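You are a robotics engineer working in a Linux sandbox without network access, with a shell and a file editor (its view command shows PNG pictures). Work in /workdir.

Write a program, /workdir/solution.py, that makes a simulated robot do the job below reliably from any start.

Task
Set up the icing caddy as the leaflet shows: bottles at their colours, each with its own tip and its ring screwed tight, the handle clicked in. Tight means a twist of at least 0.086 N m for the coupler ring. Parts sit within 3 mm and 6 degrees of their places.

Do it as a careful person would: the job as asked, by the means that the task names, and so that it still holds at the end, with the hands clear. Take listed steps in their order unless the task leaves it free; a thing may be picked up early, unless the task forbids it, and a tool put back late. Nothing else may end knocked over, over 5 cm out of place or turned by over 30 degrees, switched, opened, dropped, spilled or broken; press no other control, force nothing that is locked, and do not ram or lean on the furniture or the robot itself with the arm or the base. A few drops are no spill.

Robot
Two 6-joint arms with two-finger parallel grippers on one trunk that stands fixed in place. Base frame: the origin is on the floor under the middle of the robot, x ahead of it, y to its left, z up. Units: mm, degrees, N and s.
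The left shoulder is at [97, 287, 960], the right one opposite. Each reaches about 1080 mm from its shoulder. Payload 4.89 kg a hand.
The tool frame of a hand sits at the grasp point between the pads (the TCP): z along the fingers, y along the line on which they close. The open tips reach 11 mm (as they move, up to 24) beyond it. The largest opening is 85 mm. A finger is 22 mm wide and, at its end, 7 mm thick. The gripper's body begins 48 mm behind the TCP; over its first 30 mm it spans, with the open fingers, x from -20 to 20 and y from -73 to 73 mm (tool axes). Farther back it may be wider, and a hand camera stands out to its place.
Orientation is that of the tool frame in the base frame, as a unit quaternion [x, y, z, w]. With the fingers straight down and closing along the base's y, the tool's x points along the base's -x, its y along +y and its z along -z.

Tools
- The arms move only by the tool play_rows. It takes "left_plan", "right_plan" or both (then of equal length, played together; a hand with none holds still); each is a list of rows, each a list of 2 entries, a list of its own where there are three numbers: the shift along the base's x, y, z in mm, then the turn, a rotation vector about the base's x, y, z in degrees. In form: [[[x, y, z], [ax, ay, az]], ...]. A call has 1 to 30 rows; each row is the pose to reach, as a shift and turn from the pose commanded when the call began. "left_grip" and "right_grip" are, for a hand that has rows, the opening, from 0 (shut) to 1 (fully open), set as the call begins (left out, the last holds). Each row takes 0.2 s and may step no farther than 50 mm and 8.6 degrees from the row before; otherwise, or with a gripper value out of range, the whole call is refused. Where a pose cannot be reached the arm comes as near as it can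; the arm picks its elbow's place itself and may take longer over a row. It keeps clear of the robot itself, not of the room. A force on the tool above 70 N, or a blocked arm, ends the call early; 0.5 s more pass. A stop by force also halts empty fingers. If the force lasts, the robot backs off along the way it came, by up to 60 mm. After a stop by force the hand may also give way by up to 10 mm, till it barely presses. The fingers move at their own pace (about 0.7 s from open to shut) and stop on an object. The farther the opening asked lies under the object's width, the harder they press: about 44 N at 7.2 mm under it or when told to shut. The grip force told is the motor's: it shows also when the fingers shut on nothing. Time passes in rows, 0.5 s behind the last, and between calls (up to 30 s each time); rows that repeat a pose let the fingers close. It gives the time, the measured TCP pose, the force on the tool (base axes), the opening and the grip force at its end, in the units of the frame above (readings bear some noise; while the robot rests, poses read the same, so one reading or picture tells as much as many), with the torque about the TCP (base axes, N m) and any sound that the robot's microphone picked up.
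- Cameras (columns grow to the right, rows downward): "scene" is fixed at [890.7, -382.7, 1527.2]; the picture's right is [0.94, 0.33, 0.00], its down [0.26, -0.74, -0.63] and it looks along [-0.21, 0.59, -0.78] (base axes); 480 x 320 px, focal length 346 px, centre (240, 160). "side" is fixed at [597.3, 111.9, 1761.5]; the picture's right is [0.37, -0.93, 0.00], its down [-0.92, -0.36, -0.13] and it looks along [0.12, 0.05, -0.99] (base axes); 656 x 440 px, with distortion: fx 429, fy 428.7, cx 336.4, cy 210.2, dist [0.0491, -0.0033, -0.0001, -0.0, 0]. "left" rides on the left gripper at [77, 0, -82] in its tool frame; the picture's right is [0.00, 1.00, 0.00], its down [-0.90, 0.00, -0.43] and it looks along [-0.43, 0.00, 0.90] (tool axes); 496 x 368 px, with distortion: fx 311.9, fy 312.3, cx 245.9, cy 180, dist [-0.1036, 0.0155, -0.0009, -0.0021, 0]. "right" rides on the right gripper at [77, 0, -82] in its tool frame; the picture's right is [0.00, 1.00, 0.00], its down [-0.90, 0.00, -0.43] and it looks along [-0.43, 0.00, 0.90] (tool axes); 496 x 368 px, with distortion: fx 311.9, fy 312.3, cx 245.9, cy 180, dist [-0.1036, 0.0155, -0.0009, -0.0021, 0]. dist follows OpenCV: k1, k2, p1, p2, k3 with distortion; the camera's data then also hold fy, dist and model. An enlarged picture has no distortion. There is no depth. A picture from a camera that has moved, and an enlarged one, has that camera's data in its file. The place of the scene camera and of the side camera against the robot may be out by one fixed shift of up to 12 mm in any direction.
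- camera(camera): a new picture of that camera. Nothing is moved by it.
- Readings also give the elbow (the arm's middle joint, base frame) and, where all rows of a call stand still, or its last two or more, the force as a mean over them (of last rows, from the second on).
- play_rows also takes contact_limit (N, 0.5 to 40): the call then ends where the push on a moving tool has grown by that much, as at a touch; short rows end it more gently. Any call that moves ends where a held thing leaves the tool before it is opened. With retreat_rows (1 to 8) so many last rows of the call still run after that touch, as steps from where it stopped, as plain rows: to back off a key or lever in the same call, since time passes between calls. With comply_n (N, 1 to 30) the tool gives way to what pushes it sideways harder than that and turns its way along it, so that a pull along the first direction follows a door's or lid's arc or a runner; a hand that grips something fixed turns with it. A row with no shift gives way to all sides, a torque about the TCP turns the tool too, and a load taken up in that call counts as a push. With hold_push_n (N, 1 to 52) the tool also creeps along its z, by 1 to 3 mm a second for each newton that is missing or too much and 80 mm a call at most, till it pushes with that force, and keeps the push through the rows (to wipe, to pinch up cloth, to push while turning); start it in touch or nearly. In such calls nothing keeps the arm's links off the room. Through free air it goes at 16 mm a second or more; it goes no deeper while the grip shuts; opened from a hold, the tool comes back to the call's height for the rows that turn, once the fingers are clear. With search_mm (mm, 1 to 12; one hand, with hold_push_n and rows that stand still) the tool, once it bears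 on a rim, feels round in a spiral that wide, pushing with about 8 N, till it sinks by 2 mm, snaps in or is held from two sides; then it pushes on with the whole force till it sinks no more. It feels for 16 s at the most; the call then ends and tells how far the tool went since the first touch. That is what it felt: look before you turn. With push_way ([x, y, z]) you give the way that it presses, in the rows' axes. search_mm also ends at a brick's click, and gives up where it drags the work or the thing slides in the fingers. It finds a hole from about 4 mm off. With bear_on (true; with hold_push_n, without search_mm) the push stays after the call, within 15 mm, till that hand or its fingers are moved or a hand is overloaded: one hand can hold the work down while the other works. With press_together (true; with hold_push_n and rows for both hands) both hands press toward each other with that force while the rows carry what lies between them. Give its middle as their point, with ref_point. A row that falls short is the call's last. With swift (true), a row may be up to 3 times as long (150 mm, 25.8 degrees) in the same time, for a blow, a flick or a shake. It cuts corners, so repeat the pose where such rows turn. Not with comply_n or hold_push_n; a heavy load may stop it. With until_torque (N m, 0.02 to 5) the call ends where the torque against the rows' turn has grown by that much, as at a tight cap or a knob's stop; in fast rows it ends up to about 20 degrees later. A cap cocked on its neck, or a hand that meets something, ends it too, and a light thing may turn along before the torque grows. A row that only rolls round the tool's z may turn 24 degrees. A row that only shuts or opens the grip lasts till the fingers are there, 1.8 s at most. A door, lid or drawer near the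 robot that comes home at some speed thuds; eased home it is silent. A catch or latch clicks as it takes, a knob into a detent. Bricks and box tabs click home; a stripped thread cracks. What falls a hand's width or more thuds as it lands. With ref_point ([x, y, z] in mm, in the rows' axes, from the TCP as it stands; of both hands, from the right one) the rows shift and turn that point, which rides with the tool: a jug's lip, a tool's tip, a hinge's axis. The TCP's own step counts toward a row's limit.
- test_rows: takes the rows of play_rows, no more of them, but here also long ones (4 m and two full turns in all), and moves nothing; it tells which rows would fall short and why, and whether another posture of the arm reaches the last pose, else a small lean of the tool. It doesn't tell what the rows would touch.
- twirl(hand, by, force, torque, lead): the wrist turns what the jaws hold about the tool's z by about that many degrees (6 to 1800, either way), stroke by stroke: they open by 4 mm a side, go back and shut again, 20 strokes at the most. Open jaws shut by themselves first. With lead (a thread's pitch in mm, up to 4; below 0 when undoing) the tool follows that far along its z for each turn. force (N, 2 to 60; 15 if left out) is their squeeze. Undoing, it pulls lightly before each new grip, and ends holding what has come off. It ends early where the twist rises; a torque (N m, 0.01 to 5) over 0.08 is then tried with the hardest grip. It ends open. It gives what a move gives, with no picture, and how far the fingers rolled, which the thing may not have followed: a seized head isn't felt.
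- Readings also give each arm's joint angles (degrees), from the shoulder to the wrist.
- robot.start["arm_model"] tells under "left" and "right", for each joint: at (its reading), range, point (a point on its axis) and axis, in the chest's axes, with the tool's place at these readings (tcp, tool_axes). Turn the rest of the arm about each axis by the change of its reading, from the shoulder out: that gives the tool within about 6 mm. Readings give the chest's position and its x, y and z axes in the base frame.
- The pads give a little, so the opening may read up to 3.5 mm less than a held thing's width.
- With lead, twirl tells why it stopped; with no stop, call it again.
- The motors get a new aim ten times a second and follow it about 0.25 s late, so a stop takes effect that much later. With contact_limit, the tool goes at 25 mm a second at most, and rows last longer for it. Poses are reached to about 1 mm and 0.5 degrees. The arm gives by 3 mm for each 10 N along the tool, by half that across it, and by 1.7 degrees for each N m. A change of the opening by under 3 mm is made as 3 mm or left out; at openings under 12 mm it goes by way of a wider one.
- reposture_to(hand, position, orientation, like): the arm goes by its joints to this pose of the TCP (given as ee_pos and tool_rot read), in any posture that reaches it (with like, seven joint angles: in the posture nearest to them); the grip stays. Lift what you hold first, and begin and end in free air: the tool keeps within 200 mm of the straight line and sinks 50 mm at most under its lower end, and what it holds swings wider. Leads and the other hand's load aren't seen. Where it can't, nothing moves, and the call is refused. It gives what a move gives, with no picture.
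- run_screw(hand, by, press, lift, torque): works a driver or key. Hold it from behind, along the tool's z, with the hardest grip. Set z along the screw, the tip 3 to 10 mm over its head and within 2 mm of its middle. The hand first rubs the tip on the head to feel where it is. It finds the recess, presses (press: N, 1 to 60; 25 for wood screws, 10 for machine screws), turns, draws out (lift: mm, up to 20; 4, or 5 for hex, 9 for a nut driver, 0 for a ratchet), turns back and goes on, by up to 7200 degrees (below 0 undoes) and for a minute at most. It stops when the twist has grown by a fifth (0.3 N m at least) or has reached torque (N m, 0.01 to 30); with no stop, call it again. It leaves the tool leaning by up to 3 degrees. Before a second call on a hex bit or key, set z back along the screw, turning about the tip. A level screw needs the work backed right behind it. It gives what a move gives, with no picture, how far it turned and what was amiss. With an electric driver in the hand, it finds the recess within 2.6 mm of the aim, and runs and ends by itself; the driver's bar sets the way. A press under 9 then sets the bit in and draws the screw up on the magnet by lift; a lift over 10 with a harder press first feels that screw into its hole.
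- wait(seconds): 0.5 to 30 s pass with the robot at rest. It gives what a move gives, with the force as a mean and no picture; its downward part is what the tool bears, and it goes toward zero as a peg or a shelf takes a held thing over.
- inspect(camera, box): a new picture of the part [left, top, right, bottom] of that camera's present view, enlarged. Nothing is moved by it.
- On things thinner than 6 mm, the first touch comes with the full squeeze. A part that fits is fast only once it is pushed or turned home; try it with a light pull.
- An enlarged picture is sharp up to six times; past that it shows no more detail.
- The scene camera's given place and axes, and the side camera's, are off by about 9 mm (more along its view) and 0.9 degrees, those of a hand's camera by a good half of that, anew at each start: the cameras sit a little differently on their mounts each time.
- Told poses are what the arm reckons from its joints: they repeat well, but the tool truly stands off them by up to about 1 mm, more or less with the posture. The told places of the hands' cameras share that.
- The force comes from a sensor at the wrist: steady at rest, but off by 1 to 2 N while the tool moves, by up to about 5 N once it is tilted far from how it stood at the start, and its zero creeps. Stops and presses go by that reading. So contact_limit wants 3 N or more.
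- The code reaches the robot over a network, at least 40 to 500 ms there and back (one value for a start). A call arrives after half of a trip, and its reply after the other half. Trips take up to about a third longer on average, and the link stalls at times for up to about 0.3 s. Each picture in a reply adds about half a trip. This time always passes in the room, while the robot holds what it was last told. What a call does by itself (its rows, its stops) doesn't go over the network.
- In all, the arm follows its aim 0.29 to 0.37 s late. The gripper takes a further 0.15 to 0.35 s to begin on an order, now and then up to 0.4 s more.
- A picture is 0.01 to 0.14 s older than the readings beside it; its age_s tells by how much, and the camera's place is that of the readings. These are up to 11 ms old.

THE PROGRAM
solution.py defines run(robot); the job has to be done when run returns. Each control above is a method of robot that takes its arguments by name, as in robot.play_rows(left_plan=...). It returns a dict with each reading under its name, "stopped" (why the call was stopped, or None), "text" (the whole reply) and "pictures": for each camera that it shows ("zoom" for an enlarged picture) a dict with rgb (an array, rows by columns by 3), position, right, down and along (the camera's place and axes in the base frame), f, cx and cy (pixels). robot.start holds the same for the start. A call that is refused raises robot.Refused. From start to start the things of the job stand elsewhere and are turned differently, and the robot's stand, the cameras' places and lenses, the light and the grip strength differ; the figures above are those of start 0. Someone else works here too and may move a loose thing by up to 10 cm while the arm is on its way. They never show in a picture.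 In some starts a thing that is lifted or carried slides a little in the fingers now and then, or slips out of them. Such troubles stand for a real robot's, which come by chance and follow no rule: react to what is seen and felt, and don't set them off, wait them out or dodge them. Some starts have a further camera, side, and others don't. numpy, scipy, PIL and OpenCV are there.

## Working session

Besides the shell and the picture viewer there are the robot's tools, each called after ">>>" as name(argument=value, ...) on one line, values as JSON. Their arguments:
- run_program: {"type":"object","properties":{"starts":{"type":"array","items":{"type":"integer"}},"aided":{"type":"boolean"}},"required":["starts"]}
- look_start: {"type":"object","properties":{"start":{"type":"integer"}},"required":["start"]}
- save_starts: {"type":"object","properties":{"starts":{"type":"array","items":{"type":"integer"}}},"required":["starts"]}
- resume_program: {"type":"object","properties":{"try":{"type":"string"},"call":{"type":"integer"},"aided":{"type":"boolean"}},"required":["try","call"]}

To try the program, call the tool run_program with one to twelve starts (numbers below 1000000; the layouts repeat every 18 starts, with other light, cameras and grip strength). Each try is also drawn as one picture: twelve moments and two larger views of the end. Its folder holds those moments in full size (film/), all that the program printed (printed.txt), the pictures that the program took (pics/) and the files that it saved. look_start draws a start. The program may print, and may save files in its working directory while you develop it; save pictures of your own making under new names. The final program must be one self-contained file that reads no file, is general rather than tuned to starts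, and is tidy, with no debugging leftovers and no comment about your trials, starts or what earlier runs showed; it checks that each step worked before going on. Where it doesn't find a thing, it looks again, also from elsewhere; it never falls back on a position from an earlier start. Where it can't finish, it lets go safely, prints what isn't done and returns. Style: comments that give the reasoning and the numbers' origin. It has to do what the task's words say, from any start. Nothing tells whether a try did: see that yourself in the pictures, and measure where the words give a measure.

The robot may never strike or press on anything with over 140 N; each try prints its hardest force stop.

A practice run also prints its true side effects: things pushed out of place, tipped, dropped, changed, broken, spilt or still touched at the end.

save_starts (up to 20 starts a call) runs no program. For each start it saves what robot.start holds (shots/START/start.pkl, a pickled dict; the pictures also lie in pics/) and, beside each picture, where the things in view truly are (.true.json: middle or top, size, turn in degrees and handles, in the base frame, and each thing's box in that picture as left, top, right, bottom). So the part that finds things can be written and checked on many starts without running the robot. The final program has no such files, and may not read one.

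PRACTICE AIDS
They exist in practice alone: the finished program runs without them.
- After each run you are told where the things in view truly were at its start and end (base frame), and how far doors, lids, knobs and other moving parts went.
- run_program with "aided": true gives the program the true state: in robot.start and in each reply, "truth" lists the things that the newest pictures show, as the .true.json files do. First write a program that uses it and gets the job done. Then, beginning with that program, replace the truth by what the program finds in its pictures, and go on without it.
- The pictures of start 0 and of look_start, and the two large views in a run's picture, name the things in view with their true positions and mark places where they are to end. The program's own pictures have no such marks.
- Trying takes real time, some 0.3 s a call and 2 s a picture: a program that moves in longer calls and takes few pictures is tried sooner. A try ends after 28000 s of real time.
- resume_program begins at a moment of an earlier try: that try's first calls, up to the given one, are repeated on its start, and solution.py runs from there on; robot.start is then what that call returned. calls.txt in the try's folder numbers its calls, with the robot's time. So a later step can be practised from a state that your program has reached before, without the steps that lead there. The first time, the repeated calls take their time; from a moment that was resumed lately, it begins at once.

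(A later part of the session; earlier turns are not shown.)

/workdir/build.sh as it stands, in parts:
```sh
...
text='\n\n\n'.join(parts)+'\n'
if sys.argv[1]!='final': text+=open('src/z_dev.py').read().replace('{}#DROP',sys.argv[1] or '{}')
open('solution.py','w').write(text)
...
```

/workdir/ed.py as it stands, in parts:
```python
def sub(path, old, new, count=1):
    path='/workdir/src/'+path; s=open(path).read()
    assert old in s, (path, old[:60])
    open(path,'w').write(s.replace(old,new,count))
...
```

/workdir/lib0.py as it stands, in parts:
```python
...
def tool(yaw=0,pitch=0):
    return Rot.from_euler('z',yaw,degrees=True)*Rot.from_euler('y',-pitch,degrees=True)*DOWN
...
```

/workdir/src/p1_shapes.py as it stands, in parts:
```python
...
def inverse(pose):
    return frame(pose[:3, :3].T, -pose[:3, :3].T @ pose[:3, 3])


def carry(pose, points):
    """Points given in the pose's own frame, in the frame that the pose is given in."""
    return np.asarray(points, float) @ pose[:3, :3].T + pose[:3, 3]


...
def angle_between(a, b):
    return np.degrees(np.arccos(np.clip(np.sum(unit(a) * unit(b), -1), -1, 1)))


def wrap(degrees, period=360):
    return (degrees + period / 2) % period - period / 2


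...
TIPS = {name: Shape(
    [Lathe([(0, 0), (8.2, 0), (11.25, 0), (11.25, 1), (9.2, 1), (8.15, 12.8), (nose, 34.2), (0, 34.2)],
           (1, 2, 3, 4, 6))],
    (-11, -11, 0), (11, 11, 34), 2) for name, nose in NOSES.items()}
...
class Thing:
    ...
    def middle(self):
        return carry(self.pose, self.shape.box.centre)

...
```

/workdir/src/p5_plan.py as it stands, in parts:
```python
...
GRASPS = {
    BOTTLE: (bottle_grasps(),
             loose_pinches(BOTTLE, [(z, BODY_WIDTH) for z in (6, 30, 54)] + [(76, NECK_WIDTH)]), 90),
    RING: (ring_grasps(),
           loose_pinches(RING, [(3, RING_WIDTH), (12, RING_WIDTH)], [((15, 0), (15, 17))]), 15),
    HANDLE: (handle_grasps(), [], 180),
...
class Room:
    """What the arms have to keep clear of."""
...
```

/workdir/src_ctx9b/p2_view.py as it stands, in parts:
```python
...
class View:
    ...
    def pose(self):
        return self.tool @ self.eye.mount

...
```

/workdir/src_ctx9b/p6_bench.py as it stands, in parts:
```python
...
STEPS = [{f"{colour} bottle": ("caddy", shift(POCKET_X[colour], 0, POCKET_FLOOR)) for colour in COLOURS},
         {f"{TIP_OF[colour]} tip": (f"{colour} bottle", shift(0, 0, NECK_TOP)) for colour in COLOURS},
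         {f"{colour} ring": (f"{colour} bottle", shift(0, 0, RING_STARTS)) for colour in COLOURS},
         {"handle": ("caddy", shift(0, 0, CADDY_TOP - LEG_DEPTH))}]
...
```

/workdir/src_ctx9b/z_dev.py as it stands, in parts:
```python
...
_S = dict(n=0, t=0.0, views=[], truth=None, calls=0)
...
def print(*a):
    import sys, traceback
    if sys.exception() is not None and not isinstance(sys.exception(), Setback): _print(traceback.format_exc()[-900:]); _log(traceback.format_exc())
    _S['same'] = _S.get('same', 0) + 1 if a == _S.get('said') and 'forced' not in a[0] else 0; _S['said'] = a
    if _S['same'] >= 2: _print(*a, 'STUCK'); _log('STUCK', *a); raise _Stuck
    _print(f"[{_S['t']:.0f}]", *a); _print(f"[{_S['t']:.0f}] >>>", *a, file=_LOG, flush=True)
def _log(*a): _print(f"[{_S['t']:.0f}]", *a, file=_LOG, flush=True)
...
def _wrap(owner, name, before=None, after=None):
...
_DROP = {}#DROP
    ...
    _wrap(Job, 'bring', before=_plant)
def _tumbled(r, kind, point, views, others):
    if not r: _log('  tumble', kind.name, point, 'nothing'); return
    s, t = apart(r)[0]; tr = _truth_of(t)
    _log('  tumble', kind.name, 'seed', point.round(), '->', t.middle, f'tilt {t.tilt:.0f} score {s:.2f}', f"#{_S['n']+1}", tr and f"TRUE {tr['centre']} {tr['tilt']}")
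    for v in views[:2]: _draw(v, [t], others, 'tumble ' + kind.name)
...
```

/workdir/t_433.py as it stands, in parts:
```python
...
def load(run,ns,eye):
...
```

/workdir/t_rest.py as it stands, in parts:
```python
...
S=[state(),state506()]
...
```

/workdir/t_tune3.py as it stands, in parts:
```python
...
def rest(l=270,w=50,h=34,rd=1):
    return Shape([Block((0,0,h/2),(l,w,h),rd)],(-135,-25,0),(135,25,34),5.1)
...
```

```bash
cd /workdir && cat src/p7_job.py
```

```text
# ---------------------------------------------------------------------------------------------
# The job
# ---------------------------------------------------------------------------------------------

# How each shape goes in: from how high (mm), with what touch (N), and how high it may stay (mm).
# A ring near its thread may have caught it, and would take the bottle along if it were lifted again.
ENTRIES = {BOTTLE: (33, 8, 6), RING: (46, 4, 10), HANDLE: (26, 6, 8),
           **{shape: (15, 4, 3) for shape in TIPS.values()}}
TIGHT = 0.16  # N m: about twice the 0.086 that the task asks, and half of what turns the loose caddy
TIGHT_ENOUGH = 0.112  # if the pads slip sooner: 0.086 and three tenths more for the sensor's error
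MOST_SETBACKS, MOST_DETOURS = 24, 16  # about two for each of the ten parts, so that the work ends


def tip_of(bottle):
    return TIP_OF[bottle.split()[0]] + " tip"


class Job:
    """The steps of the work, and what is done so far."""

    def __init__(self, robot):
        self.left, self.right = Arm(robot, "left"), Arm(robot, "right")
        self.bench = Bench(self.left, self.right)
        self.tight = set()  # the rings that are screwed down
        self.detours = 0
        self.transfer = None  # the pick and place that is under way

    # Taking and putting

    def take(self, transfer):
        """Looks at the thing once more from just above, as it may have been moved, and lifts it."""
        arm, bench, grasp, name = transfer.arm, self.bench, transfer.grasp, transfer.thing.name
        bench.travel(arm, shift(0, 0, HOVER) @ transfer.tool, grasp.opening)
        thing = bench.refit(arm, name)
        tool = thing.pose @ inverse(transfer.thing.pose) @ transfer.tool
        self.come_down(arm, tool, name)
        self.close_on(arm, thing, grasp.width)
        # Closing centres and squares the thing between the pads.
        short = (inverse(arm.pose) @ tool)[:3, 3] * (1, 0, 1)
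        arm.load, self.transfer = thing.at(shift(short) @ inverse(grasp.pose)), transfer
        transfer.origin = arm.held.pose
        del bench.things[name]
        arm.go([shift(0, 0, HOVER) @ arm.pose], step=12)
        self.check_hold(arm)

    def come_down(self, arm, tool, name):
        """Straight down round the thing, feeling for 5 N; the force reads up to 2 N off in motion.

        A touch behind the wrist's sensor isn't felt, but it leaves the hand short of its aim.
        """
        arm.go([shift(0, 0, HOVER - 10) @ tool], within=0.8)
        touched = arm.feel(tool, 5)
        if arm.pose[2, 3] - tool[2, 3] > (2.5 if touched else 5):
            arm.barred.append(tool)
            raise Setback(f"the {arm.side} arm met something on its way to the {name}")
        if touched:
            arm.go([shift(0, 0, 1.5) @ arm.pose])  # off the bench again
        else:
            arm.go([tool], within=0.6)

    def close_on(self, arm, thing, width):
        """5 mm under the width gives some 25 N; the handle, pushed by friction alone, gets all."""
        arm.grip(0 if thing.shape is HANDLE else width - 5.5)
        if not -4 < arm.opening - width < 2.5 or arm.squeeze < 5:  # the pads give by up to 3.5 mm
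            raise Setback(f"the fingers didn't close on the {thing.name}")

    def check_hold(self, arm):
        """Emptied fingers go on to the opening that was asked, and there they stop squeezing."""
        if arm.squeeze < 5 or arm.opening < 5:
            raise Setback(f"the {arm.load.name} slipped out of the fingers")

    def measure_load(self, arm):
        """Looks how the load lies in the fingers now.

        A degree of the handle's roll takes its legs' ends 2.4 mm aside, so the one in sight is enlarged.
        """
        self.check_hold(arm)
        held = arm.held
        view = arm.picture(held, margin=15)
        if held.shape is HANDLE:
            end = max(carry(held.pose, np.outer((-LEG_X, LEG_X), X)), key=arm.pose[:3, 0].dot)
            held = fit_held_handle(held, view, arm.picture(Thing("end", SPOT, shift(end)), margin=40))
        else:
            held = fit_held_part(held, view)
        arm.load = held.at(inverse(arm.pose) @ held.pose)

    def aim(self, arm, goal, base):
        """The goal and the load's pose in the hand, both brought up to date from just above it."""
        bench = self.bench
        # From 70 mm higher, the handle's leg is seen against plain bench, clear of the wooden edges.
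        height = HOVER + 70 * (arm.load.shape is HANDLE)
        bench.travel(arm, shift(0, 0, height) @ goal @ inverse(arm.load.pose))
        self.measure_load(arm)
        if base is None:
            return goal
        before = bench.things[base].pose
        if base == "caddy" or base != "rest" and bench.in_sight(arm, "caddy"):
            bench.refit(arm, "caddy", SWIVEL + RISE)
        if base != "caddy":
            bench.refit(arm, base)
        if arm.load.shape is RING:  # once the ring is on, a missing tip can't be added
            bench.refit(arm, tip_of(base))
        return bench.things[base].pose @ inverse(before) @ goal

    def lower(self, arm, goal, entry, newtons):
        """Lowers the load, finely aimed from `entry` mm up, till it bears; returns how high it stayed."""
        tool = goal @ inverse(arm.load.pose)
        arm.go([shift(0, 0, HOVER - 10) @ tool], step=20)
        self.transfer.weight = arm.force[2]
        if not arm.feel(shift(0, 0, entry) @ tool, 8):
            arm.go([shift(0, 0, entry) @ tool], within=0.4)
            arm.feel(shift(0, 0, -6) @ tool, newtons, step=1.5)
        self.check_hold(arm)
        return arm.pose[2, 3] - tool[2, 3]

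    def insert(self, arm, goal, base, entry, newtons, slack):
        """Lowers the load into its place. After each miss it looks again, then also tries aside."""
        aside = 3.5 if arm.load.shape is HANDLE else 1.5  # the legs' ends are far from the fingers
        for offset in aside * np.array([0 * X, 0 * X, X, -X, Y, -Y]):
            goal = self.aim(arm, goal, base)
            if self.lower(arm, shift(offset) @ goal, entry, newtons) < slack:
                return goal
            self.measure_load(arm)  # a load that has sagged on the way down bears early, too
            if arm.held.pose[2, 3] - goal[2, 3] < slack:
                return goal
            arm.go([shift(0, 0, 20) @ arm.pose], step=8)
        raise Setback(f"the {arm.load.name} didn't go into its place")

    def release(self, arm, pose):
        thing, arm.load = arm.load.at(pose), None
        self.bench.things[thing.name] = thing
        arm.grip(release_opening(self.transfer.grasp))
        arm.go([shift(0, 0, HOVER) @ arm.pose], step=12)

    def set_down(self, arm, goal):
        """Leaves the load on the bench, or the handle in its rest, whose holes alone tell where that is."""
        if arm.load.shape is HANDLE:
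            holes = self.bench.things["rest"].pose @ shift(0, 0, REST_FLOOR)
            goal = holes if holes[:3, 0] @ goal[:3, 0] > 0 else holes @ turn(Z, 180)
            goal = self.insert(arm, goal, "rest", 36, 6, 5)
        else:
            self.lower(arm, self.aim(arm, goal, None), 20, 4)
        self.release(arm, goal)

    def seat(self, arm, goal):
        """Puts the load into its place, lets go and looks whether it has stayed there."""
        name, shape = arm.load.name, arm.load.shape
        goal = self.insert(arm, goal, SEATS[name][0], *ENTRIES[shape])
        if shape is HANDLE:
            self.click_in(arm)
        self.bench.fitted.add(name)
        self.release(arm, goal)
        if self.bench.in_sight(arm, "caddy"):
            self.bench.refit(arm, "caddy")
        self.bench.refit(arm, name)

    def click_in(self, arm):
        """Pushes the handle home, tries it with a light pull and leaves it without strain.

        Push fits take up to 45 N, so the push ends at the click or at 55 N.
        """
        unloaded = self.transfer.weight
        for _ in range(2):
            for _ in range(20):  # the arm gives by 0.3 to 0.6 mm a newton, so a step adds 4 to 8 N
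                if arm.nudge(shift(0, 0, -2.5)) or arm.heard or arm.force[2] - unloaded > 55:
                    break
            depth = arm.pose[2, 3]
            # 4 N lift a loose handle, but not the caddy with its bottles (10 N).
            while arm.force[2] - unloaded > -4 and arm.pose[2, 3] < depth + 8:
                arm.nudge(shift(0, 0, np.clip(0.25 * (arm.force[2] - unloaded + 5), 0.8, 5)))
            if arm.force[2] - unloaded <= -4:
                arm.nudge(shift(0, 0, -2))
                return
        raise Setback("the handle didn't click in")

    # Screwing a ring on

    def screw(self, name):
        """Turns the ring down its thread, stroke by stroke, until it is tight."""
        arm, bench, bottle = self.left, self.bench, SEATS[name][0]
        before = bench.things[name]
        tool = bench.mid_stroke(arm, before, [name, bottle, tip_of(bottle)])
        bench.travel(arm, shift(0, 0, HOVER) @ tool, STROKE_OPENING)
        bench.refit(arm, "caddy", SWIVEL + RISE)
        ring = bench.refit(arm, name)
        tool, axis = shift(ring.middle - before.middle) @ tool, ring.pose[:3, 3]
        self.come_down(arm, tool, name)
        for stroke in range(11):  # the thread is two turns long, which is eight strokes
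            arm.go(self.arc(arm, tool, axis, STROKE / 2, 5.5), within=0.6)
            self.close_on(arm, ring, RING_WIDTH)
            idle, start = arm.torque[2], arm.pose
            # The stop takes 0.35 s to act, so the rows get short before the ring can be home.
            stopped = arm.play(self.arc(arm, tool, axis, -STROKE / 2, 5 if stroke < 7 else 2, THREAD_PITCH),
                               until_torque=0.06)
            twist = self.tighten(arm, axis, idle) if stopped else 0.0
            sunk = shift(0, 0, THREAD_PITCH * rotation_vector(arm.pose @ inverse(start))[2] / 360)
            tool, bench.things[name] = sunk @ tool, ring.at(sunk @ bench.things[name].pose)
            arm.grip(STROKE_OPENING)
            if twist > TIGHT_ENOUGH:
                break
        arm.go(self.arc(arm, tool, axis, 0, 5.5))
        arm.go([shift(0, 0, HOVER) @ arm.pose], step=12)
        # A ring that is cocked on its thread gets stiff too, but it stays high on the neck.
        home = bench.refit(arm, bottle).pose @ shift(0, 0, RING_HOME)
        bench.things[name] = ring.at(shift(0, 0, bench.things[name].pose[2, 3] - home[2, 3]) @ home)
        high = bench.refit(arm, name, RISE).pose[2, 3] - home[2, 3]
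        if twist <= TIGHT_ENOUGH or high > THREAD_PITCH:
            raise Setback(f"the {name} didn't screw down")
        self.tight.add(name)
        print(f"The ring on the {bottle} is tight, at {twist:.2f} N m.")

    def arc(self, arm, tool, axis, to, step, lead=0.0):
        """Poses round the upright axis, from the arm's present turn against `tool` to another."""
        now = rotation_vector(arm.pose @ inverse(tool))[2]
        return [shift(0, 0, lead * (angle - now) / 360) @ turn(Z, angle, axis) @ tool
                for angle in np.linspace(now, to, int(abs(to - now) / step) + 2)[1:]]

    def tighten(self, arm, axis, idle):
        """Goes on in small steps till the standing twist is enough, eases off and returns that twist."""
        for _ in range(15):
            if arm.torque[2] - idle >= TIGHT:
                break
            arm.nudge(turn(Z, -1.5, axis))
        twist = arm.torque[2] - idle
        for _ in range(4):  # the arm and the pads are wound up, and would jerk as the fingers open
            arm.nudge(turn(Z, 1, axis))
        return twist

    # Choosing how

    def ways_in(self, thing, goal):
        """The way straight into the part's place, if any. A hand that leans far sees little of that."""
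        transfers = self.bench.plans(self.left, thing, [goal])
        for transfer in transfers:
            transfer.cost += 60 * (angle_between((transfer.goal @ transfer.grasp.pose)[:3, 2], -Z) > 51)
        return transfers

    def stances_for(self, thing):
        """The poses in which a detour may leave the part."""
        stances = headings(np.eye(4), 30, 90 if thing.shape is BOTTLE else 1)
        if thing.tilt > 30:
            stances += headings(LYING[thing.shape], 45)
        if thing.tilt > 30 and thing.shape in TIPS.values():
            # Set on its rim at 20 degrees, half of what topples it, a tip rights itself.
            stances += headings(resting(thing.shape, turn(Y, 20)), 45)
        return stances

    def detours_for(self, thing, goal):
        """First legs to a free spot, each at the cost of the whole way from there to the goal.

        A part that can't be turned into any stance is moved as it is, and left to settle.
        """
        bench = self.bench
        spots = bench.free_spots(3, 0 * X, 0.05) + bench.free_spots(1, thing.middle, 0.4)
        for stances in self.stances_for(thing), headings(resting(thing.shape, thing.pose), 90):
            stops = [shift(spot) @ stance for spot in spots for stance in stances]
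            transfers = bench.plans(self.left, thing, stops) + bench.plans(self.right, thing, stops)
            if transfers:
                break
        for transfer in transfers:
            onward = self.ways_in(thing.at(transfer.goal), goal)
            # With no way in yet, its top should face the robot, where the hand can lean over it.
            transfer.cost += onward[0].cost if onward else 200 + angle_between(transfer.goal[:3, 2], -X) / 5
            transfer.cost += (10 + 5 * (transfer.arm is self.right)
                              + np.linalg.norm(transfer.goal[:3, 3] - thing.middle) / 100)
        return transfers

    def bring(self, names):
        """Brings one of the parts to its place, or nearer to it.

        A way that costs under 25 has room all round and is taken at once; over 35, it is so tight or
        so far out that it pays to set the part down elsewhere first.
        """
        bench = self.bench
        goals = {name: bench.seat_of(name) for name in names if name in bench.things}
        if not goals:
            raise Setback(f"the {names[0]} isn't in sight")
        direct = []
        for name, goal in goals.items():
            direct += self.ways_in(bench.things[name], goal)
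            if direct and direct[-1].cost < 25:
                break
        options = list(direct)
        if min([transfer.cost for transfer in direct], default=np.inf) > 35 and self.detours < MOST_DETOURS:
            for name, goal in goals.items():
                options += self.detours_for(bench.things[name], goal) if name != "handle" else []
        if not options:
            raise Setback(f"no hand can get at the {name}")
        transfer = min(options, key=lambda transfer: transfer.cost)
        if not transfer.arm.eye.calibrated:
            bench.calibrate_right()
        self.take(transfer)
        if transfer in direct:
            self.seat(transfer.arm, transfer.goal)
        else:
            self.detours += 1
            self.set_down(transfer.arm, transfer.goal)
            bench.survey()

    def left_to_do(self, names):
        return [name for name in names
                if name not in self.bench.fitted or name in RING_NAMES and name not in self.tight]

    def work(self):
        """Always goes on with the leaflet's first step that isn't complete."""
        self.bench.survey()
        while names := next(filter(None, map(self.left_to_do, STEPS)), None):
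            placed = [name for name in names if name in self.bench.fitted]
            if placed:
                self.screw(placed[0])
            else:
                self.bring(names)

    def let_go(self, arm):
        """What the hand still holds goes back to where it was taken from; then the hand rises.

        Each stage is tried, whatever became of the one before.
        """
            if arm.load:
                self.check_hold(arm)
                self.set_down(arm, self.transfer.origin)
            if arm.load:  # with no way back, it is lowered onto whatever is under it
                self.check_hold(arm)
                arm.feel(shift(0, 0, self.bench.level - arm.pose[2, 3]) @ arm.pose, 5)
        arm.load = None
            if arm.squeeze > 3 or arm.opening < 10:
                arm.grip(arm.opening + 10)
            self.bench.rise(arm)


def run(robot):
    job = Job(robot)
    for _ in range(MOST_SETBACKS):
        try:
            job.work()
            break
        except Exception as setback:  # whatever it was, no hand may be left holding something
            print(f"Setback: {setback}.")
            job.let_go(job.left)
            job.let_go(job.right)
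    for arm in (job.left, job.right):
        with contextlib.suppress(Setback, robot.Refused):
            job.bench.park(arm)
    left_over = job.left_to_do(SEATS)
    print("Not done: " + ", ".join(left_over) + "." if left_over else "The caddy is set up.")
```

```bash
cd /workdir && python - <<'E'
import pickle,numpy as np
R=pickle.load(open('data/rest.pkl','rb'))
for w in [('gold tip','lying'),('silver tip','lying'),('gold tip','up')]:
    print(w)
    print('  ',[(r[2][:3],int(r[4][0]),int(r[4][1]),r[5],r[6]) for r in R if r[:2]==w and not r[3]])
E
cat t_433.py | head -40; sed -n 1,140p src/p1_shapes.py
```

```text
('gold tip', 'lying')
   [('cad', 945, 310, -68, 1), ('cad', 930, 155, 73, 17), ('cad', 887, 187, 102, 64), ('res', 672, 417, -12, 160), ('cad', 814, 350, 138, 176), ('cad', 887, 188, -103, 192), ('cad', 897, 276, 51, 208), ('cad', 948, 211, -24, 225), ('cad', 894, 125, 70, 320), ('res', 780, 546, -15, 321), ('cad', 948, 204, -34, 369), ('cad', 944, 168, -71, 401), ('rac', 821, 51, -147, 416), ('cad', 940, 226, 114, 513), ('cad', 938, 184, -106, 561), ('cad', 783, 273, 89, 576), ('cad', 861, 440, 1, 625), ('res', 977, 524, -70, 657), ('cad', 819, 52, 72, 672), ('cad', 946, 292, -61, 673), ('cad', 784, 297, 87, 688), ('cad', 891, 442, -150, 689), ('cad', 820, 343, -152, 720), ('rac', 966, 105, -80, 769), ('cad', 896, 154, 0, 784), ('cad', 947, 266, 5, 817), ('cad', 888, 294, -95, 832), ('cad', 828, 343, 3, 848), ('res', 962, 407, -84, 864), ('cad', 946, 220, -63, 897), ('res', 786, 402, -77, 944)]
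('silver tip', 'lying')
   [('cad', 860, 351, 68, 2), ('cad', 897, 160, 33, 3), ('cad', 948, 184, 30, 35), ('cad', 814, 59, 89, 66), ('cad', 935, 362, 105, 67), ('cad', 776, 121, 119, 98), ('rac', 825, -26, 79, 114), ('cad', 942, 326, 81, 115), ('cad', 906, 159, 3, 163), ('cad', 898, 186, -41, 226), ('cad', 830, 212, 100, 259), ('cad', 898, 229, -42, 274), ('cad', 897, 132, -57, 290), ('cad', 784, 159, -55, 306), ('cad', 940, 259, 86, 307), ('cad', 853, 345, 169, 322), ('cad', 875, 160, 173, 323), ('cad', 824, 334, 141, 339), ('res', 972, 423, -178, 354), ('cad', 886, 139, -118, 418), ('res', 950, 537, 148, 419), ('cad', 837, 311, 65, 451), ('cad', 777, 283, -117, 498), ('res', 719, 560, 5, 499), ('cad', 813, 57, 90, 514), ('cad', 948, 196, -14, 531), ('res', 855, 415, 169, 546), ('cad', 898, 164, 28, 578), ('cad', 935, 398, -110, 579), ('rac', 816, -34, -111, 594), ('res', 801, 548, -3, 595), ('cad', 830, 305, 103, 611), ('cad', 895, 96, -66, 626), ('res', 867, 534, -49, 643), ('res', 966, 420, 30, 658), ('cad', 776, 223, 123, 690), ('cad', 922, 150, -140, 691), ('rac', 898, 53, -103, 707), ('cad', 897, 126, -7, 722), ('res', 980, 426, -6, 738), ('res', 750, 552, -2, 771), ('cad', 842, 346, 162, 786), ('res', 837, 543, -178, 819), ('res', 891, 542, 2, 835), ('cad', 834, 413, -88, 851), ('res', 751, 406, -9, 866), ('cad', 813, 53, 90, 898), ('rac', 977, 84, -45, 899), ('cad', 885, 225, 109, 930), ('cad', 948, 193, -14, 947)]
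('gold tip', 'up')
   [('rac', 864, 61, 0, 20), ('cad', 884, 92, 0, 68), ('cad', 839, 62, 0, 116), ('cad', 936, 332, 0, 117), ('cad', 881, 435, 0, 133), ('cad', 936, 228, 0, 165), ('cad', 871, 63, 0, 228), ('cad', 936, 367, 0, 277), ('cad', 835, 339, 0, 356), ('cad', 818, 339, 0, 484), ('cad', 833, 63, 0, 612), ('res', 971, 429, 0, 628), ('cad', 884, 294, 0, 644), ('cad', 936, 280, 0, 693), ('res', 969, 419, 0, 708), ('cad', 788, 283, 0, 756), ('res', 678, 435, 0, 820), ('cad', 855, 337, 0, 884), ('rac', 862, 61, 0, 900), ('cad', 788, 114, 0, 932)]
from dev import *
import json
def load(run,ns,eye):
    V=[]
    for n in ns:
        f=glob.glob(f'runs/{run}/pics/{n:03d}_*.json')[0]; c=json.load(open(f))
        c={k:(np.array(v) if isinstance(v,list) else v) for k,v in c.items()}
        c['rgb']=cv2.imread(f[:-4]+'png')[:,:,::-1].copy()
        Rc=np.c_[c['right'],c['down'],c['along']]; u,_,vt=np.linalg.svd(Rc)
        tool=frame(u@vt,c['position'])@inverse(NOMINAL_MOUNT)
        V.append(View(c,tool,85.,eye))
    return V
def state():
    job=Job(FakeRobot(433)); b=job.bench; eye=job.left.eye
    W=load('038_start433',[267,269,271,273,275,277,279,281,284],eye); C=load('038_start433',[299,301],eye)
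    b.calibrate(W[:7])
    cad=calibrate_on_thing(Thing('caddy',CADDY,shift(836,200,740)@turn(Z,90)),W,W)
    b.level=cad.pose[2,3]; b.things={'caddy':cad}; ov=Overview(W,*SEARCH_AREA)
    for n in FURNISHINGS[1:]: b.find_furnishing(*kinds(n),ov)
    for n in BOTTLE_NAMES+['black tip','silver tip']:
        b.things[n]=Thing(n,SHAPE_OF(n),b.seat_of(n)); b.fitted.add(n)
    for n,p in zip(RING_NAMES,[(785,7),(704,29),(667,-81)]): b.things[n]=Thing(n,RING,shift(*p,b.level))
    b.find_handle(W)
    b.ground=np.vstack([carry(t.pose,t.shape.bounds)[:,:2] for t in b.others('leaflet')]); b.wall=b.things['rest'].middle[1]+95
    b.map_clutter(ov)
    kind=kinds('gold tip')[0]
    e,t=settle(kind,[shift(988,-215,b.level)@s for s in kind.stances],C,b.others(),span=14,tries=6)
    b.things['gold tip']=t
    return job,b,ov,t
if __name__=='__main__':
    job,b,ov,t=state(); print(t.middle,t.pose[:3,2],b.level,'clutter depth',b.clutter.depth(t.middle[None]))
    im=np.dstack([ov.layer('clutter',b.level)*255]*3).astype(np.uint8); im[b.clutter.inside>0,2]=255; im[b.clutter.inside>0,1]//=2
    c=((t.middle[:2]-ov.low)/ov.CELL).astype(int); cv2.circle(im,(c[1],c[0]),3,(0,255,0),-1)
    cv2.imwrite('v/a.png',cv2.resize(im[::-1,::-1],None,fx=3,fy=3,interpolation=cv2.INTER_NEAREST))
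    for label,cl in (('clutter',b.clutter),('none',NoClutter())):
        b.clutter=cl
        for arm in (job.left,job.right):
            for k in (0,1):
                c,T=b.holds(arm,t,GRASPS[t.shape][k]); print(label,arm.side,k,np.isfinite(c).sum(),c.min())
"""Sets up the icing caddy as its leaflet shows: bottles, tips, rings, handle.

Everything is found with the cameras on the hands, which are first calibrated on the fingers and on
the caddy. Each thing has a measured model: its colours tell roughly where it is, its edges exactly.
The left arm does the work; the right one only hands over parts that the left can't take well.
Each step is checked by sight or touch. After a setback, such as a slip or a thing that was moved,
the bench is surveyed again and the work goes on with the leaflet's first step that isn't complete.

Units are mm, degrees and N.
"""

import collections
import contextlib
import copy
import itertools

import cv2
import numpy as np
from scipy import ndimage
from scipy.spatial.distance import cdist
from scipy.spatial.transform import Rotation

X, Y, Z = np.eye(3)


# ---------------------------------------------------------------------------------------------
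# Poses, as 4 x 4 matrices
# ---------------------------------------------------------------------------------------------

def unit(v):
    v = np.asarray(v, float)
    return v / np.maximum(np.linalg.norm(v, axis=-1, keepdims=True), 1e-9)


def frame(axes=np.eye(3), at=(0, 0, 0)):
    pose = np.eye(4)
    pose[:3, :3], pose[:3, 3] = axes, at
    return pose


def shift(*by):
    return frame(at=np.ravel(by))


def turn(axis, degrees, about=(0, 0, 0)):
    axes = Rotation.from_rotvec(unit(axis) * degrees, degrees=True).as_matrix()
    return frame(axes, about - axes @ about)


def inverse(pose):
    return frame(pose[:3, :3].T, -pose[:3, :3].T @ pose[:3, 3])


def carry(pose, points):
    """Points given in the pose's own frame, in the frame that the pose is given in."""
    return np.asarray(points, float) @ pose[:3, :3].T + pose[:3, 3]


def rotation_vector(pose):
    return Rotation.from_matrix(pose[:3, :3]).as_rotvec(degrees=True)


def angle_between(a, b):
    return np.degrees(np.arccos(np.clip(np.sum(unit(a) * unit(b), -1), -1, 1)))


def wrap(degrees, period=360):
    return (degrees + period / 2) % period - period / 2


def lattice(*ranges):
    """Every combination of one value from each range, a row each."""
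    return np.stack(np.meshgrid(*ranges, indexing="ij"), -1).reshape(-1, len(ranges)).astype(float)


# ---------------------------------------------------------------------------------------------
# Shapes. A solid tells how far points are from it (for clearance and for what hides what) and
# which edges a camera at `eye` may see of it, as points with tangents.
# ---------------------------------------------------------------------------------------------

def line(a, b, pitch):
    """Points along an edge; its very ends are left out, where other edges meet it."""
    a, b = np.asarray(a, float), np.asarray(b, float)
    n = max(1, int(np.linalg.norm(b - a) / pitch))
    share = (np.arange(n) + 1) / (n + 1)
    return a + share[:, None] * (b - a), np.tile(unit(b - a), (n, 1))


def circle(centre, radius, pitch):
    angle = np.linspace(0, 2 * np.pi, max(10, int(2 * np.pi * radius / pitch)), endpoint=False)
    out = np.c_[np.cos(angle), np.sin(angle), 0 * angle]
    return centre + radius * out, np.cross(Z, out)


def rectangle(centre, half_u, half_v, pitch):
    corners = [np.add(centre, np.multiply(half_u, i) + np.multiply(half_v, j))
               for i, j in ((-1, -1), (1, -1), (1, 1), (-1, 1))]
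    return [line(corners[k - 1], corners[k], pitch) for k in range(4)]


def flanks(a, b, radius, eye, pitch):
    """Both outlines of a round bar from a to b."""
    points, tangents = line(a, b, pitch)
    side = radius * unit(np.cross(tangents, eye - points))
    return [(points + side, tangents), (points - side, tangents)] if radius else [(points, tangents)]


class Block:
    def __init__(self, centre, size, rounding=0.0):
        self.centre, self.rounding = np.array(centre, float), rounding
        self.half = np.array(size) / 2 - rounding

    def distance(self, points):
        q = np.abs(points - self.centre) - self.half
        return np.linalg.norm(np.maximum(q, 0), axis=-1) + np.minimum(q.max(-1), 0) - self.rounding

    def edges(self, eye, pitch):
        corners = lattice((-1, 1), (-1, 1), (-1, 1))
        return [edge for a, b in itertools.combinations(corners, 2) if np.sum(a != b) == 1
                for edge in flanks(self.centre + a * self.half, self.centre + b * self.half,
                                   self.rounding, eye, pitch)]


class Sheet(Block):
    """A block of which only the upper face is real; the depth stands for whatever props it up."""

    def edges(self, eye, pitch):
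        return rectangle(self.centre + self.half * Z, self.half * X, self.half * Y, pitch)


class Bar:
    def __init__(self, a, b, radius):
        self.a, self.b, self.radius = np.array(a, float), np.array(b, float), radius

    def distance(self, points):
        along = self.b - self.a
        share = np.clip((points - self.a) @ along / (along @ along), 0, 1)
        return np.linalg.norm(points - self.a - share[..., None] * along, axis=-1) - self.radius

    def edges(self, eye, pitch):
```

```bash
cd /workdir && sed -n 140,295p src/p1_shapes.py; cat src/p4_arm.py
```

```text
    def edges(self, eye, pitch):
        return flanks(self.a, self.b, self.radius, eye, pitch)


class Lathe:
    """A profile of (radius, height) pairs turned about an axis; `rims` are its sharp circles."""

    def __init__(self, profile, rims, pose=np.eye(4)):
        self.profile, self.rims, self.pose = np.array(profile, float), rims, pose
        self.back = inverse(pose)

    def distance(self, points):
        local = carry(self.back, points)
        r, z = np.hypot(local[..., 0], local[..., 1]), local[..., 2]
        nearest, inside = np.full(r.shape, np.inf), np.zeros(r.shape, bool)
        for (r0, z0), (r1, z1) in zip(self.profile, self.profile[1:]):
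            dr, dz = r1 - r0, z1 - z0
            share = np.clip(((r - r0) * dr + (z - z0) * dz) / (dr * dr + dz * dz), 0, 1)
            nearest = np.minimum(nearest, (r - r0 - share * dr) ** 2 + (z - z0 - share * dz) ** 2)
            if dz:
                inside ^= ((z0 > z) != (z1 > z)) & (r < r0 + (z - z0) * dr / dz)
        return np.where(inside, -1, 1) * np.sqrt(nearest)

    def edges(self, eye, pitch):
        eye = carry(self.back, eye)
        found = [circle(z * Z, r, pitch) for r, z in self.profile[list(self.rims)]]
        for (r0, z0), (r1, z1) in zip(self.profile, self.profile[1:]):
            if z1 - z0 < 3:
                continue
            # A cone's outline lies where its normal is square to the line of sight.
            cosine = (r0 + (r1 - r0) / (z1 - z0) * (eye[2] - z0)) / max(np.hypot(*eye[:2]), 1e-6)
            if abs(cosine) < 0.9:
                for angle in np.arctan2(eye[1], eye[0]) + np.arccos(cosine) * np.array([-1, 1]):
                    out = np.array([np.cos(angle), np.sin(angle), 0])
                    found.append(line(r0 * out + z0 * Z, r1 * out + z1 * Z, pitch))
        return [(carry(self.pose, p), t @ self.pose[:3, :3].T) for p, t in found]


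class Shape:
    """Solids, drawn edges (`marks`) and, as `bounds`, the corners of a box round it all."""

    def __init__(self, solids, low, high, pitch, marks=()):
        self.solids, self.pitch, self.marks = solids, pitch, list(marks)
        self.box = Block(np.add(low, high) / 2, np.subtract(high, low))
        self.bounds = lattice(*zip(low, high))

    def distance(self, points, exact_within=25):
        """Farther off than `exact_within`, the distance to the box will do and is much cheaper."""
        result = self.box.distance(points)
        near = result < exact_within
        if near.any() and self.solids:
            result[near] = np.min([solid.distance(points[near]) for solid in self.solids], 0)
        return result

    def edges(self, eye):
        found = self.marks + [edge for solid in self.solids for edge in solid.edges(eye, self.pitch)]
        return np.vstack([p for p, _ in found]), np.vstack([t for _, t in found])


# The parts' dimensions, measured in enlarged pictures. Each frame's origin is under the part's middle.
POCKET_X = {"pink": 66.0, "green": 0.0, "blue": -66.0}  # caddy: x along it, y to the colour labels
CADDY_TOP, POCKET_FLOOR, LABEL_Y = 40.0, 12.0, 33.0
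LEG_X, LEG_DEPTH = 113.0, 20.0      # the handle's legs and the caddy's holes for them
GRIP_Z, REST_FLOOR = 140.0, 4.0     # the wooden grip over the legs' ends; the ends in the rest
NECK_TOP, TIP_HEIGHT, RACK_TOP = 82.0, 34.0, 10.0
BODY_WIDTH, NECK_WIDTH, RING_WIDTH, TIP_WIDTH = 41.0, 25.0, 33.8, 17.5  # where the fingers take them
RING_STARTS, RING_HOME = 75.0, 69.0  # the ring's lower edge on the bottle: two turns apart
THREAD_PITCH = 3.0
TIP_OF = {"pink": "silver", "green": "gold", "blue": "black"}  # the leaflet's step 3

CADDY = Shape(
    [Block((0, 0, 22), (260, 84, 35))], (-130, -42, 0), (130, 42, 40), 5,
    [edge for x in POCKET_X.values()
     for edge in rectangle((x, LABEL_Y, 40.3), 20.1 * X, 6.6 * Y, 3)
     + rectangle((x, 42.1, 22.8), 20.2 * X, 9.9 * Z, 4)])
CADDY_OPENINGS = Shape(  # too faint to fit the caddy by, but not to be taken for a part
    [], (-130, -42, 0), (130, 42, 40), 4,
    [edge for x in POCKET_X.values() for edge in rectangle((x, 0, CADDY_TOP), 23 * X, 23 * Y, 4)]
    + [circle((x, 0, CADDY_TOP), 5, 3) for x in (-LEG_X, LEG_X)])
BOTTLE = Shape(
    [Block((0, 0, 30.2), (41.2, 41.2, 60.4), 2.5),
     Lathe([(0, 55), (19.5, 55), (19.5, 60.6), (12.7, 68), (12.5, 81.7), (7.8, 81.7), (5.8, 91.3),
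            (0, 91.3)], (2, 4, 6))],
    (-21, -21, 0), (21, 21, 91), 3)
RING = Shape(
    [Lathe([(13.4, 0), (17, 0), (17, 15.5), (15.6, 17.1), (9.75, 17.1), (9.75, 14), (13.4, 14),
            (13.4, 0)], (0, 1, 3, 4))],
    (-17, -17, 0), (17, 17, 17), 2.5)
NOSES = {"silver": 2.0, "gold": 5.7, "black": 4.0}  # each tip's radius at its narrow end
TIPS = {name: Shape(
    [Lathe([(0, 0), (8.2, 0), (11.25, 0), (11.25, 1), (9.2, 1), (8.15, 12.8), (nose, 34.2), (0, 34.2)],
           (1, 2, 3, 4, 6))],
    (-11, -11, 0), (11, 11, 34), 2) for name, nose in NOSES.items()}
RACK = Shape(
    [Block((0, 0, 5), (150, 47.4, 10), 2.3)]
    + [Lathe([(0, 9), (6.6, 9), (4.5, 22), (0, 22)], (2,), shift(x, 0, 0)) for x in (-50, 0, 50)],
    (-75, -24, 0), (75, 24, 22), 4)
REST = Shape([Block((0, 0, 16.5), (270.4, 50.4, 33))], (-135, -25, 0), (135, 25, 34), 6)
LEAFLET = Shape([Sheet((0, 0, -20), (421, 300, 40))], (-210, -150, -40), (210, 150, 0), 10)
LEAFLET_STANCE = shift(0, 0, 4) @ turn(X, 60.2) @ shift(0, 150, 0)  # it leans back from its lower edge
HANDLE = Shape(
    [Lathe([(0, -50), (9.5, -50), (10.9, -48), (10.9, 48), (9.5, 50), (0, 50)], (1, 4),
           shift(0, 0, GRIP_Z) @ turn(Y, 90)),
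     Bar((-97, 0, GRIP_Z), (97, 0, GRIP_Z), 4)]
    + [Bar((s * x0, 0, z0), (s * x1, 0, z1), 4) for s in (-1, 1)
       for x0, z0, x1, z1 in ((LEG_X, 4, LEG_X, 123), (LEG_X, 123, 108, 135), (108, 135, 97, GRIP_Z))],
    (-118, -11, 0), (118, 11, 151), 5,
    [circle((x, 0, 1.7), 3.3, 1) for x in (-LEG_X, LEG_X)])  # the legs' round ends, as seen from above
GRIP_RIMS = Shape([Lathe([(0, 49), (9.5, 49), (9.5, 50), (0, 50)], (2,), shift(0, 0, GRIP_Z) @ turn(Y, angle))
                   for angle in (-90, 90)], (-50, -10, 130), (50, 10, 150), 1)
FEET = Shape([Bar((x, 0, 3), (x, 0, 21), 4) for x in (-LEG_X, LEG_X)], (-118, -4, 0), (118, 4, 25), 1,
             HANDLE.marks)
SPOT = Shape([], -np.ones(3), np.ones(3), 1)  # just a place to look at


def resting(shape, attitude):
    """The shape turned as in that pose, its middle over the origin and its lowest point on the ground."""
    pose = frame(attitude[:3, :3]) @ shift(-shape.box.centre)
    outline = carry(pose, shape.edges(carry(inverse(pose), 1e5 * Y))[0])
    return shift(0, 0, -outline[:, 2].min()) @ pose


def fallen_tip(shape):
    """A fallen tip lies on its flange and on its nose, or on its waist if that touches first."""
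    flange, waist, nose = shape.solids[0].profile[[3, 5, 6]]
    slope = min((flange[0] - r) / (z - flange[1]) for r, z in (waist, nose))
    return resting(shape, turn(Y, 90 + np.degrees(np.arctan(slope))))


LYING = {BOTTLE: resting(BOTTLE, turn(Y, 90)), RING: resting(RING, turn(Y, 90)),
         **{shape: fallen_tip(shape) for shape in TIPS.values()}}
RING_FLIPPED = resting(RING, turn(Y, 180))


class Thing:
    """A shape at a pose."""

    def __init__(self, name, shape, pose):
        self.name, self.shape, self.pose = name, shape, pose

    @property
    def middle(self):
        return carry(self.pose, self.shape.box.centre)

    @property
    def tilt(self):
        return angle_between(self.pose[:3, 2], Z)

    def at(self, pose):
        return Thing(self.name, self.shape, pose)

    def distance(self, points, exact_within=25):
        return self.shape.distance(carry(inverse(self.pose), points), exact_within)



# ---------------------------------------------------------------------------------------------
# The arms
# ---------------------------------------------------------------------------------------------

class Setback(Exception):
    """A step didn't go as planned. It is tried again after a fresh look at the bench."""


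# Link lengths, from the joint positions in robot.start["arm_model"].
UPPER_ARM, FOREARM, WRIST_ASIDE, WRIST_LINK, WRIST_TO_TCP = 425.0, 392.2, 134.0, 100.0, 242.0
LONGEST_SPAN = 814.5   # shoulder to wrist, with the elbow still bent by 9 degrees
SPIN_LIMIT = 168.0     # the last joint ends at 175 degrees either way
OPEN = 85.0
DOWN = turn(Y, 180)    # fingers straight down, the camera on the robot's side
PARKED = {"left": shift(480, 350, 1080) @ DOWN, "right": shift(400, -450, 1080) @ DOWN}  # off the bench


def hand_balls(opening):
    """Balls (x, y, z, radius) that fill the hand; those away from the pads include a margin."""
    y, end = opening / 2, finger_reach(opening)
    finger = np.vstack([
        lattice((-10, 0, 10), (y + 1, y + 6.5), (end - 1,), (1,)),
        lattice((-7, 0, 7), (y + 3.75,), end - np.array([5, 13, 22, 32]), (4,)),
        lattice((0,), (y + 7.5,), end - np.array([16, 26, 36]), (6.5,)),
        lattice((-10, 10), (y + 10,), (end - 46,), (10,)),
        lattice((0,), (y + 22,), (end - 48,), (12,)),
        lattice((0,), (y / 2 + 36,), (end / 2 - 58,), (17,)),
        lattice((0,), (18, 50), (-72,), (24,))])
    body = lattice((0,), (0,), (-112, -155, -198), (45,))
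    return np.vstack([finger, finger * (1, -1, 1, 1), body,
                      [(-38, 0, -103, 24), (55, 0, -118, 20), (81, 0, -101, 27)]])  # plug, camera


class Posture:
    """Where the joints are, elbow up, for each of a stack of tool poses."""
    RADII = np.array([55] * 7 + [45] * 4 + [55])  # of the balls that fill wrist, forearm and elbow

    def __init__(self, arm, tools):
        x, z = tools[:, :3, 0], tools[:, :3, 2]
        centre = tools[:, :3, 3] - WRIST_TO_TCP * z
        flat = (centre - arm.shoulder)[:, :2]
        self.pan = np.arctan2(flat[:, 1], flat[:, 0]) + arm.sign * np.arcsin(
            np.minimum(WRIST_ASIDE / np.linalg.norm(flat, axis=1), 1))
        self.out = np.c_[np.cos(self.pan), np.sin(self.pan), 0 * self.pan]
        left = np.cross(Z, self.out)
        link, aside = unit(np.cross(z, left)), arm.sign * left
        corner = centre - WRIST_LINK * link
        wrist = corner + WRIST_ASIDE * aside
        self.span = np.linalg.norm(wrist - arm.shoulder, axis=1)
        along = np.minimum((self.span + (UPPER_ARM ** 2 - FOREARM ** 2) / self.span) / 2, UPPER_ARM)
        straight = unit(wrist - arm.shoulder)
        elbow = (arm.shoulder + along[:, None] * straight
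                 + np.sqrt(UPPER_ARM ** 2 - along ** 2)[:, None] * np.cross(straight, left))
        self.spin = np.degrees(np.arctan2((np.cross(x, link) * z).sum(1), -(x * link).sum(1)))
        # With the tool nearly along the elbow's axis, the wrist would have to flip.
        self.sound = (abs(self.spin) < SPIN_LIMIT) & (abs((z * left).sum(1)) < 0.88) & (self.span > 330)
        # The wrist's housings stand out past their joints, by up to 70 mm at the rims of their caps.
        caps = [centre - 20 * z, corner - 30 * link, wrist + 12 * aside]
        self.balls = np.stack([centre, centre + 25 * link, corner, corner - 15 * aside] + caps
                              + [wrist + share * (elbow - wrist) for share in (0.2, 0.4, 0.6, 0.8, 1)], 1)


def between(a, b, step=45.0, twist=None):
    """Poses from a (left out) to b, at most `step` mm and 6 degrees apart.

    That keeps inside a row's limits of 50 mm and 8.6 degrees. The turn is split into a tilt and a
    `twist` about the vertical, so what is upright at both ends stays upright on the way.
    """
    if twist is None:
        twist = rotation_vector(b @ inverse(a))[2]
    tilt, way = rotation_vector(turn(Z, -twist) @ b @ inverse(a)), (b - a)[:3, 3]
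    count = int(max(np.linalg.norm(way) / step, np.hypot(twist, np.linalg.norm(tilt)) / 6)) + 1
    shares = np.arange(1, count + 1)[:, None] / count
    turns = (Rotation.from_rotvec(shares * twist * Z, degrees=True)
             * Rotation.from_rotvec(shares * tilt, degrees=True)).as_matrix()
    return [frame(axes @ a[:3, :3], a[:3, 3] + share * way) for axes, share in zip(turns, shares)]


class Arm:
    """One arm's moves and readings, and the pictures of its hand."""

    def __init__(self, robot, side):
        self.robot, self.side, self.sign = robot, side, 1 if side == "left" else -1
        self.shoulder = np.add(robot.start["chest position"], robot.start["arm_model"][side]["point"][0])
        self.lens, self.eye = robot.start["pictures"][side], Eye()
        idle = PARKED["right" if side == "left" else "left"][:3, 3]
        self.other_hand = Bar(idle + 60 * Z, idle + 400 * Z, 120)
        self.load = None  # what the fingers hold, posed in the tool's frame
        self.barred = []  # tool poses on the way down to which the arm met something
        self.read(robot.start)

    def read(self, reply):
        """Takes over a reply's readings; returns why its call was stopped, or None."""
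        self.pose = frame(Rotation.from_quat(reply[self.side + "_tool_rot"]).as_matrix(),
                          reply[self.side + "_ee_pos"])
        self.opening, self.squeeze = reply[self.side + "_grip_width"], reply[self.side + "_grasp_force"]
        self.force, self.torque = (np.array(reply[f"{self.side}_wrist_{key}"]) for key in ("force", "torque"))
        self.heard = "heard" in reply["text"]
        return reply["stopped"]

    @property
    def held(self):
        return self.load.at(self.pose @ self.load.pose)

    def play(self, poses, opening=None, step=45.0, **how):
        """Takes the tool through the poses; returns why it was stopped, or None."""
        poses = [pose for a, b in zip([self.pose, *poses], poses) for pose in between(a, b, step)]
        if opening is not None:
            how[self.side + "_grip"] = float(np.clip(opening / OPEN, 0, 1))
        for first in range(0, len(poses), 28):  # a call takes 30 rows; 28 stay under half a turn
            how[self.side + "_plan"] = [
                [(pose - self.pose)[:3, 3].tolist(), rotation_vector(pose @ inverse(self.pose)).tolist()]
                for pose in poses[first:first + 28]]
            stopped = self.read(self.robot.play_rows(**how))
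            if stopped:
                return stopped
        return None

    def go(self, poses, opening=None, step=45.0, within=3.0):
        """A move through free air that has to end within so many mm of its last pose."""
        goal = poses[-1]
        for _ in range(3):
            stopped = self.play([*poses, goal, goal], opening, step)  # the repeats let the arm settle
            if stopped:
                raise Setback(f"the {self.side} arm was stopped: {stopped}")
            miss = max(np.linalg.norm((goal - self.pose)[:3, 3]),
                       2 * np.linalg.norm(rotation_vector(goal @ inverse(self.pose))))
            if miss < within:
                return
            poses, opening = [], None
        if miss > 4:
            raise Setback(f"the {self.side} arm fell short of its aim")

    def feel(self, goal, newtons, step=4.0):
        """A slow move that ends at the first touch; tells whether there was one."""
        return bool(self.play([goal], step=step, contact_limit=newtons))

    def nudge(self, motion):
        """A small motion from the pose last commanded, which adds to a push that is already on."""
        row = [(motion @ self.pose - self.pose)[:3, 3].tolist(), rotation_vector(motion).tolist()]
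        return self.read(self.robot.play_rows(**{self.side + "_plan": [row] * 4}))

    def grip(self, opening):
        self.read(self.robot.play_rows(**{self.side + "_plan": [[[0, 0, 0], [0, 0, 0]]],
                                          self.side + "_grip": float(np.clip(opening / OPEN, 0, 1))}))

    def picture(self, close_on=None, margin=12.0):
        """A view from this hand: the whole one, or one enlarged round a thing."""
        if close_on is None:
            picture = self.robot.camera(camera=self.side)["pictures"][self.side]
        else:
            wide = View(self.lens, self.pose, self.opening, self.eye)
            pixels = wide.project(carry(close_on.pose, close_on.shape.bounds)).clip(0, wide.size)
            needed = np.ptp(pixels, axis=0) + 2 * margin * wide.pixels_per_mm(close_on.middle)
            size = wide.size * np.clip((needed / wide.size).max(), 1 / 6, 1)  # sharp up to six times
            low = np.clip((pixels.min(0) + pixels.max(0) - size) / 2, 0, wide.size - size)
            box = np.r_[low, low + size].astype(int).tolist()
            picture = self.robot.inspect(camera=self.side, box=box)["pictures"]["zoom"]
        # The picture's axes tell the tool's turn more finely than the rounded quaternion does.
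        axes = Rotation.from_matrix(np.c_[picture["right"], picture["down"], picture["along"]]).as_matrix()
        return View(picture, frame(axes @ NOMINAL_MOUNT[:3, :3].T, self.pose[:3, 3]), self.opening, self.eye)
```

```bash
cd /workdir && cat > t_rest2.py <<'E'
from t_rest import *
import t_rest
R=pickle.load(open('data/rest.pkl','rb'))
for r in R:
    if r[0] in('silver tip','gold tip') and r[1]=='lying' and r[2]=='caddy':
        b=S[r[6]%2][1]; c=b.things['caddy']; p=carry(inverse(c.pose),r[4]); hd=np.degrees(np.arctan2(*c.pose[1::-1,0]))
        end=abs(p[0])-130>abs(p[1])-42
        n=(np.array([np.sign(p[0]),0,0]) if end else np.array([0,np.sign(p[1]),0])); nw=c.pose[:3,:3]@n
        rel=wrap(r[5]-np.degrees(np.arctan2(nw[1],nw[0])))
        r2=(r[0][:1],('L' if nw[1]>0 else 'R') if end else ('far' if nw[0]>0 else 'near'),int(abs(rel)),r[3])
        t_rest.__dict__.setdefault('O',[]).append(r2)
for s in 'gs':
  for side in ('near','far','L','R'):
    print(s,side,' '.join(f"{a}{'+' if ok else 'X'}" for _,_,a,ok in sorted(o for o in t_rest.O if o[:2]==(s,side))))
E
python t_rest2.py
```

```text
g near 3+ 11+ 14+ 33+ 36+ 38+ 52+ 69+ 76+ 78+ 88+ 90X 92X 106+ 109+ 128+ 130+ 135+ 135+ 135+ 138+ 141+ 142+ 149+ 152+ 154+ 162+ 164+ 168+ 172+ 176+
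g far 0X 5X 7+ 7+ 11+ 23X 33X 44+ 50+ 51X 52+ 52+ 60X 62X 67X 70X 70X 80+ 85+ 94X 102X 102X 105X 107+ 114X 129+ 129+ 141+ 158+ 164+ 167+
g L 0+ 10+ 41+ 48X 50+ 77+ 86X 88X 118X 120X 127+ 155+ 158+ 159+ 166+ 176+
g R 19+ 20+ 44+ 122+ 139+ 149+ 162X 163X 165+ 172+
s near 11+ 19+ 20+ 22+ 31+ 38X 42+ 56X 58+ 60X 61+ 63X 68+ 76X 76+ 79X 92X 97+ 114X 125X 133+ 143+ 145+ 146+ 153+ 157+ 158+ 159+ 163+ 168+ 173+ 174+
s far 3+ 4+ 6X 11+ 11+ 13X 13X 16+ 27+ 28X 30X 40X 41X 56X 65X 71+ 81X 86X 105X 109X 109X 109+ 117X 127+ 137+ 142+ 150+ 176+
s L 8+ 21X 72X 79X 84+ 88+ 171+
s R 5+ 7+ 14+ 49X 49+ 71+ 76+ 93X 96X 102+ 123X 165+ 177+ 179X 179X 179X
```

```bash
cd /workdir && python - <<'E'
from ed import *
sub('z_dev.py',"def _tumbled(","""if _DROP.get('loose'):
    del STEPS[2:]
    _old_plans = Room.plans
    def _plans(b, arm, thing, goals):
        known = b.things.get(thing.name)
        if thing is not known or thing.shape not in TIPS.values() or thing.tilt < 30 or _S.setdefault('loosed', {}).get(thing.name, 0) >= _DROP['loose']:
            return _old_plans(b, arm, thing, goals)
        saved = GRASPS[thing.shape]; k = (int(thing.middle[0]) + int(thing.middle[1])) % 4
        chords = [g for g in saved[1] if abs(g.pose[2, 1]) > 0.3]
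        rng = np.random.default_rng(int(thing.middle[0]))
        GRASPS[thing.shape] = ([], [g for g in chords if rng.random() < 0.12], 15)
        try: return _old_plans(b, arm, thing, goals)
        finally: GRASPS[thing.shape] = saved
    Room.plans = _plans
    def _count(job, t):
        if t.grasp.cost > 30:
            _S['loosed'][t.thing.name] = _S['loosed'].get(t.thing.name, 0) + 1
            _log('LOOSE', t.thing.name, 'width', round(t.grasp.width, 1), 'line', t.grasp.pose[:3, 1].round(2) * 10, 'slope', round(t.tool[2, 1], 2), 'lean', round(angle_between(t.tool[:3, 2], -Z)))
    _wrap(Job, 'take', before=_count)
def _tumbled(""")
E
./build.sh "{'tip':1.0,'loose':1}" && time python t_reg.py
```

```text
2322 solution.py
0 030_start414 {} 0
1 030_start415 {} 0
2 030_start416 {} 0
3 023_start75 {} 0
4 030_start400 {} 0
5 025_start203 {} 0
6 025_start204 {} 0
7 025_start205 {} 0
8 029_start314 {} 0
9 029_start315 {} 0
10 026_start208 {} 0
11 029_start209 {} 0
12 026_start210 {} 0
13 030_start409 {} 0
14 026_start212 {} 0
15 026_start213 {} 0
16 026_start214 {} 0
17 030_start413 {} 0
real	0m47.003s
user	1m24.170s
sys	0m2.292s
```

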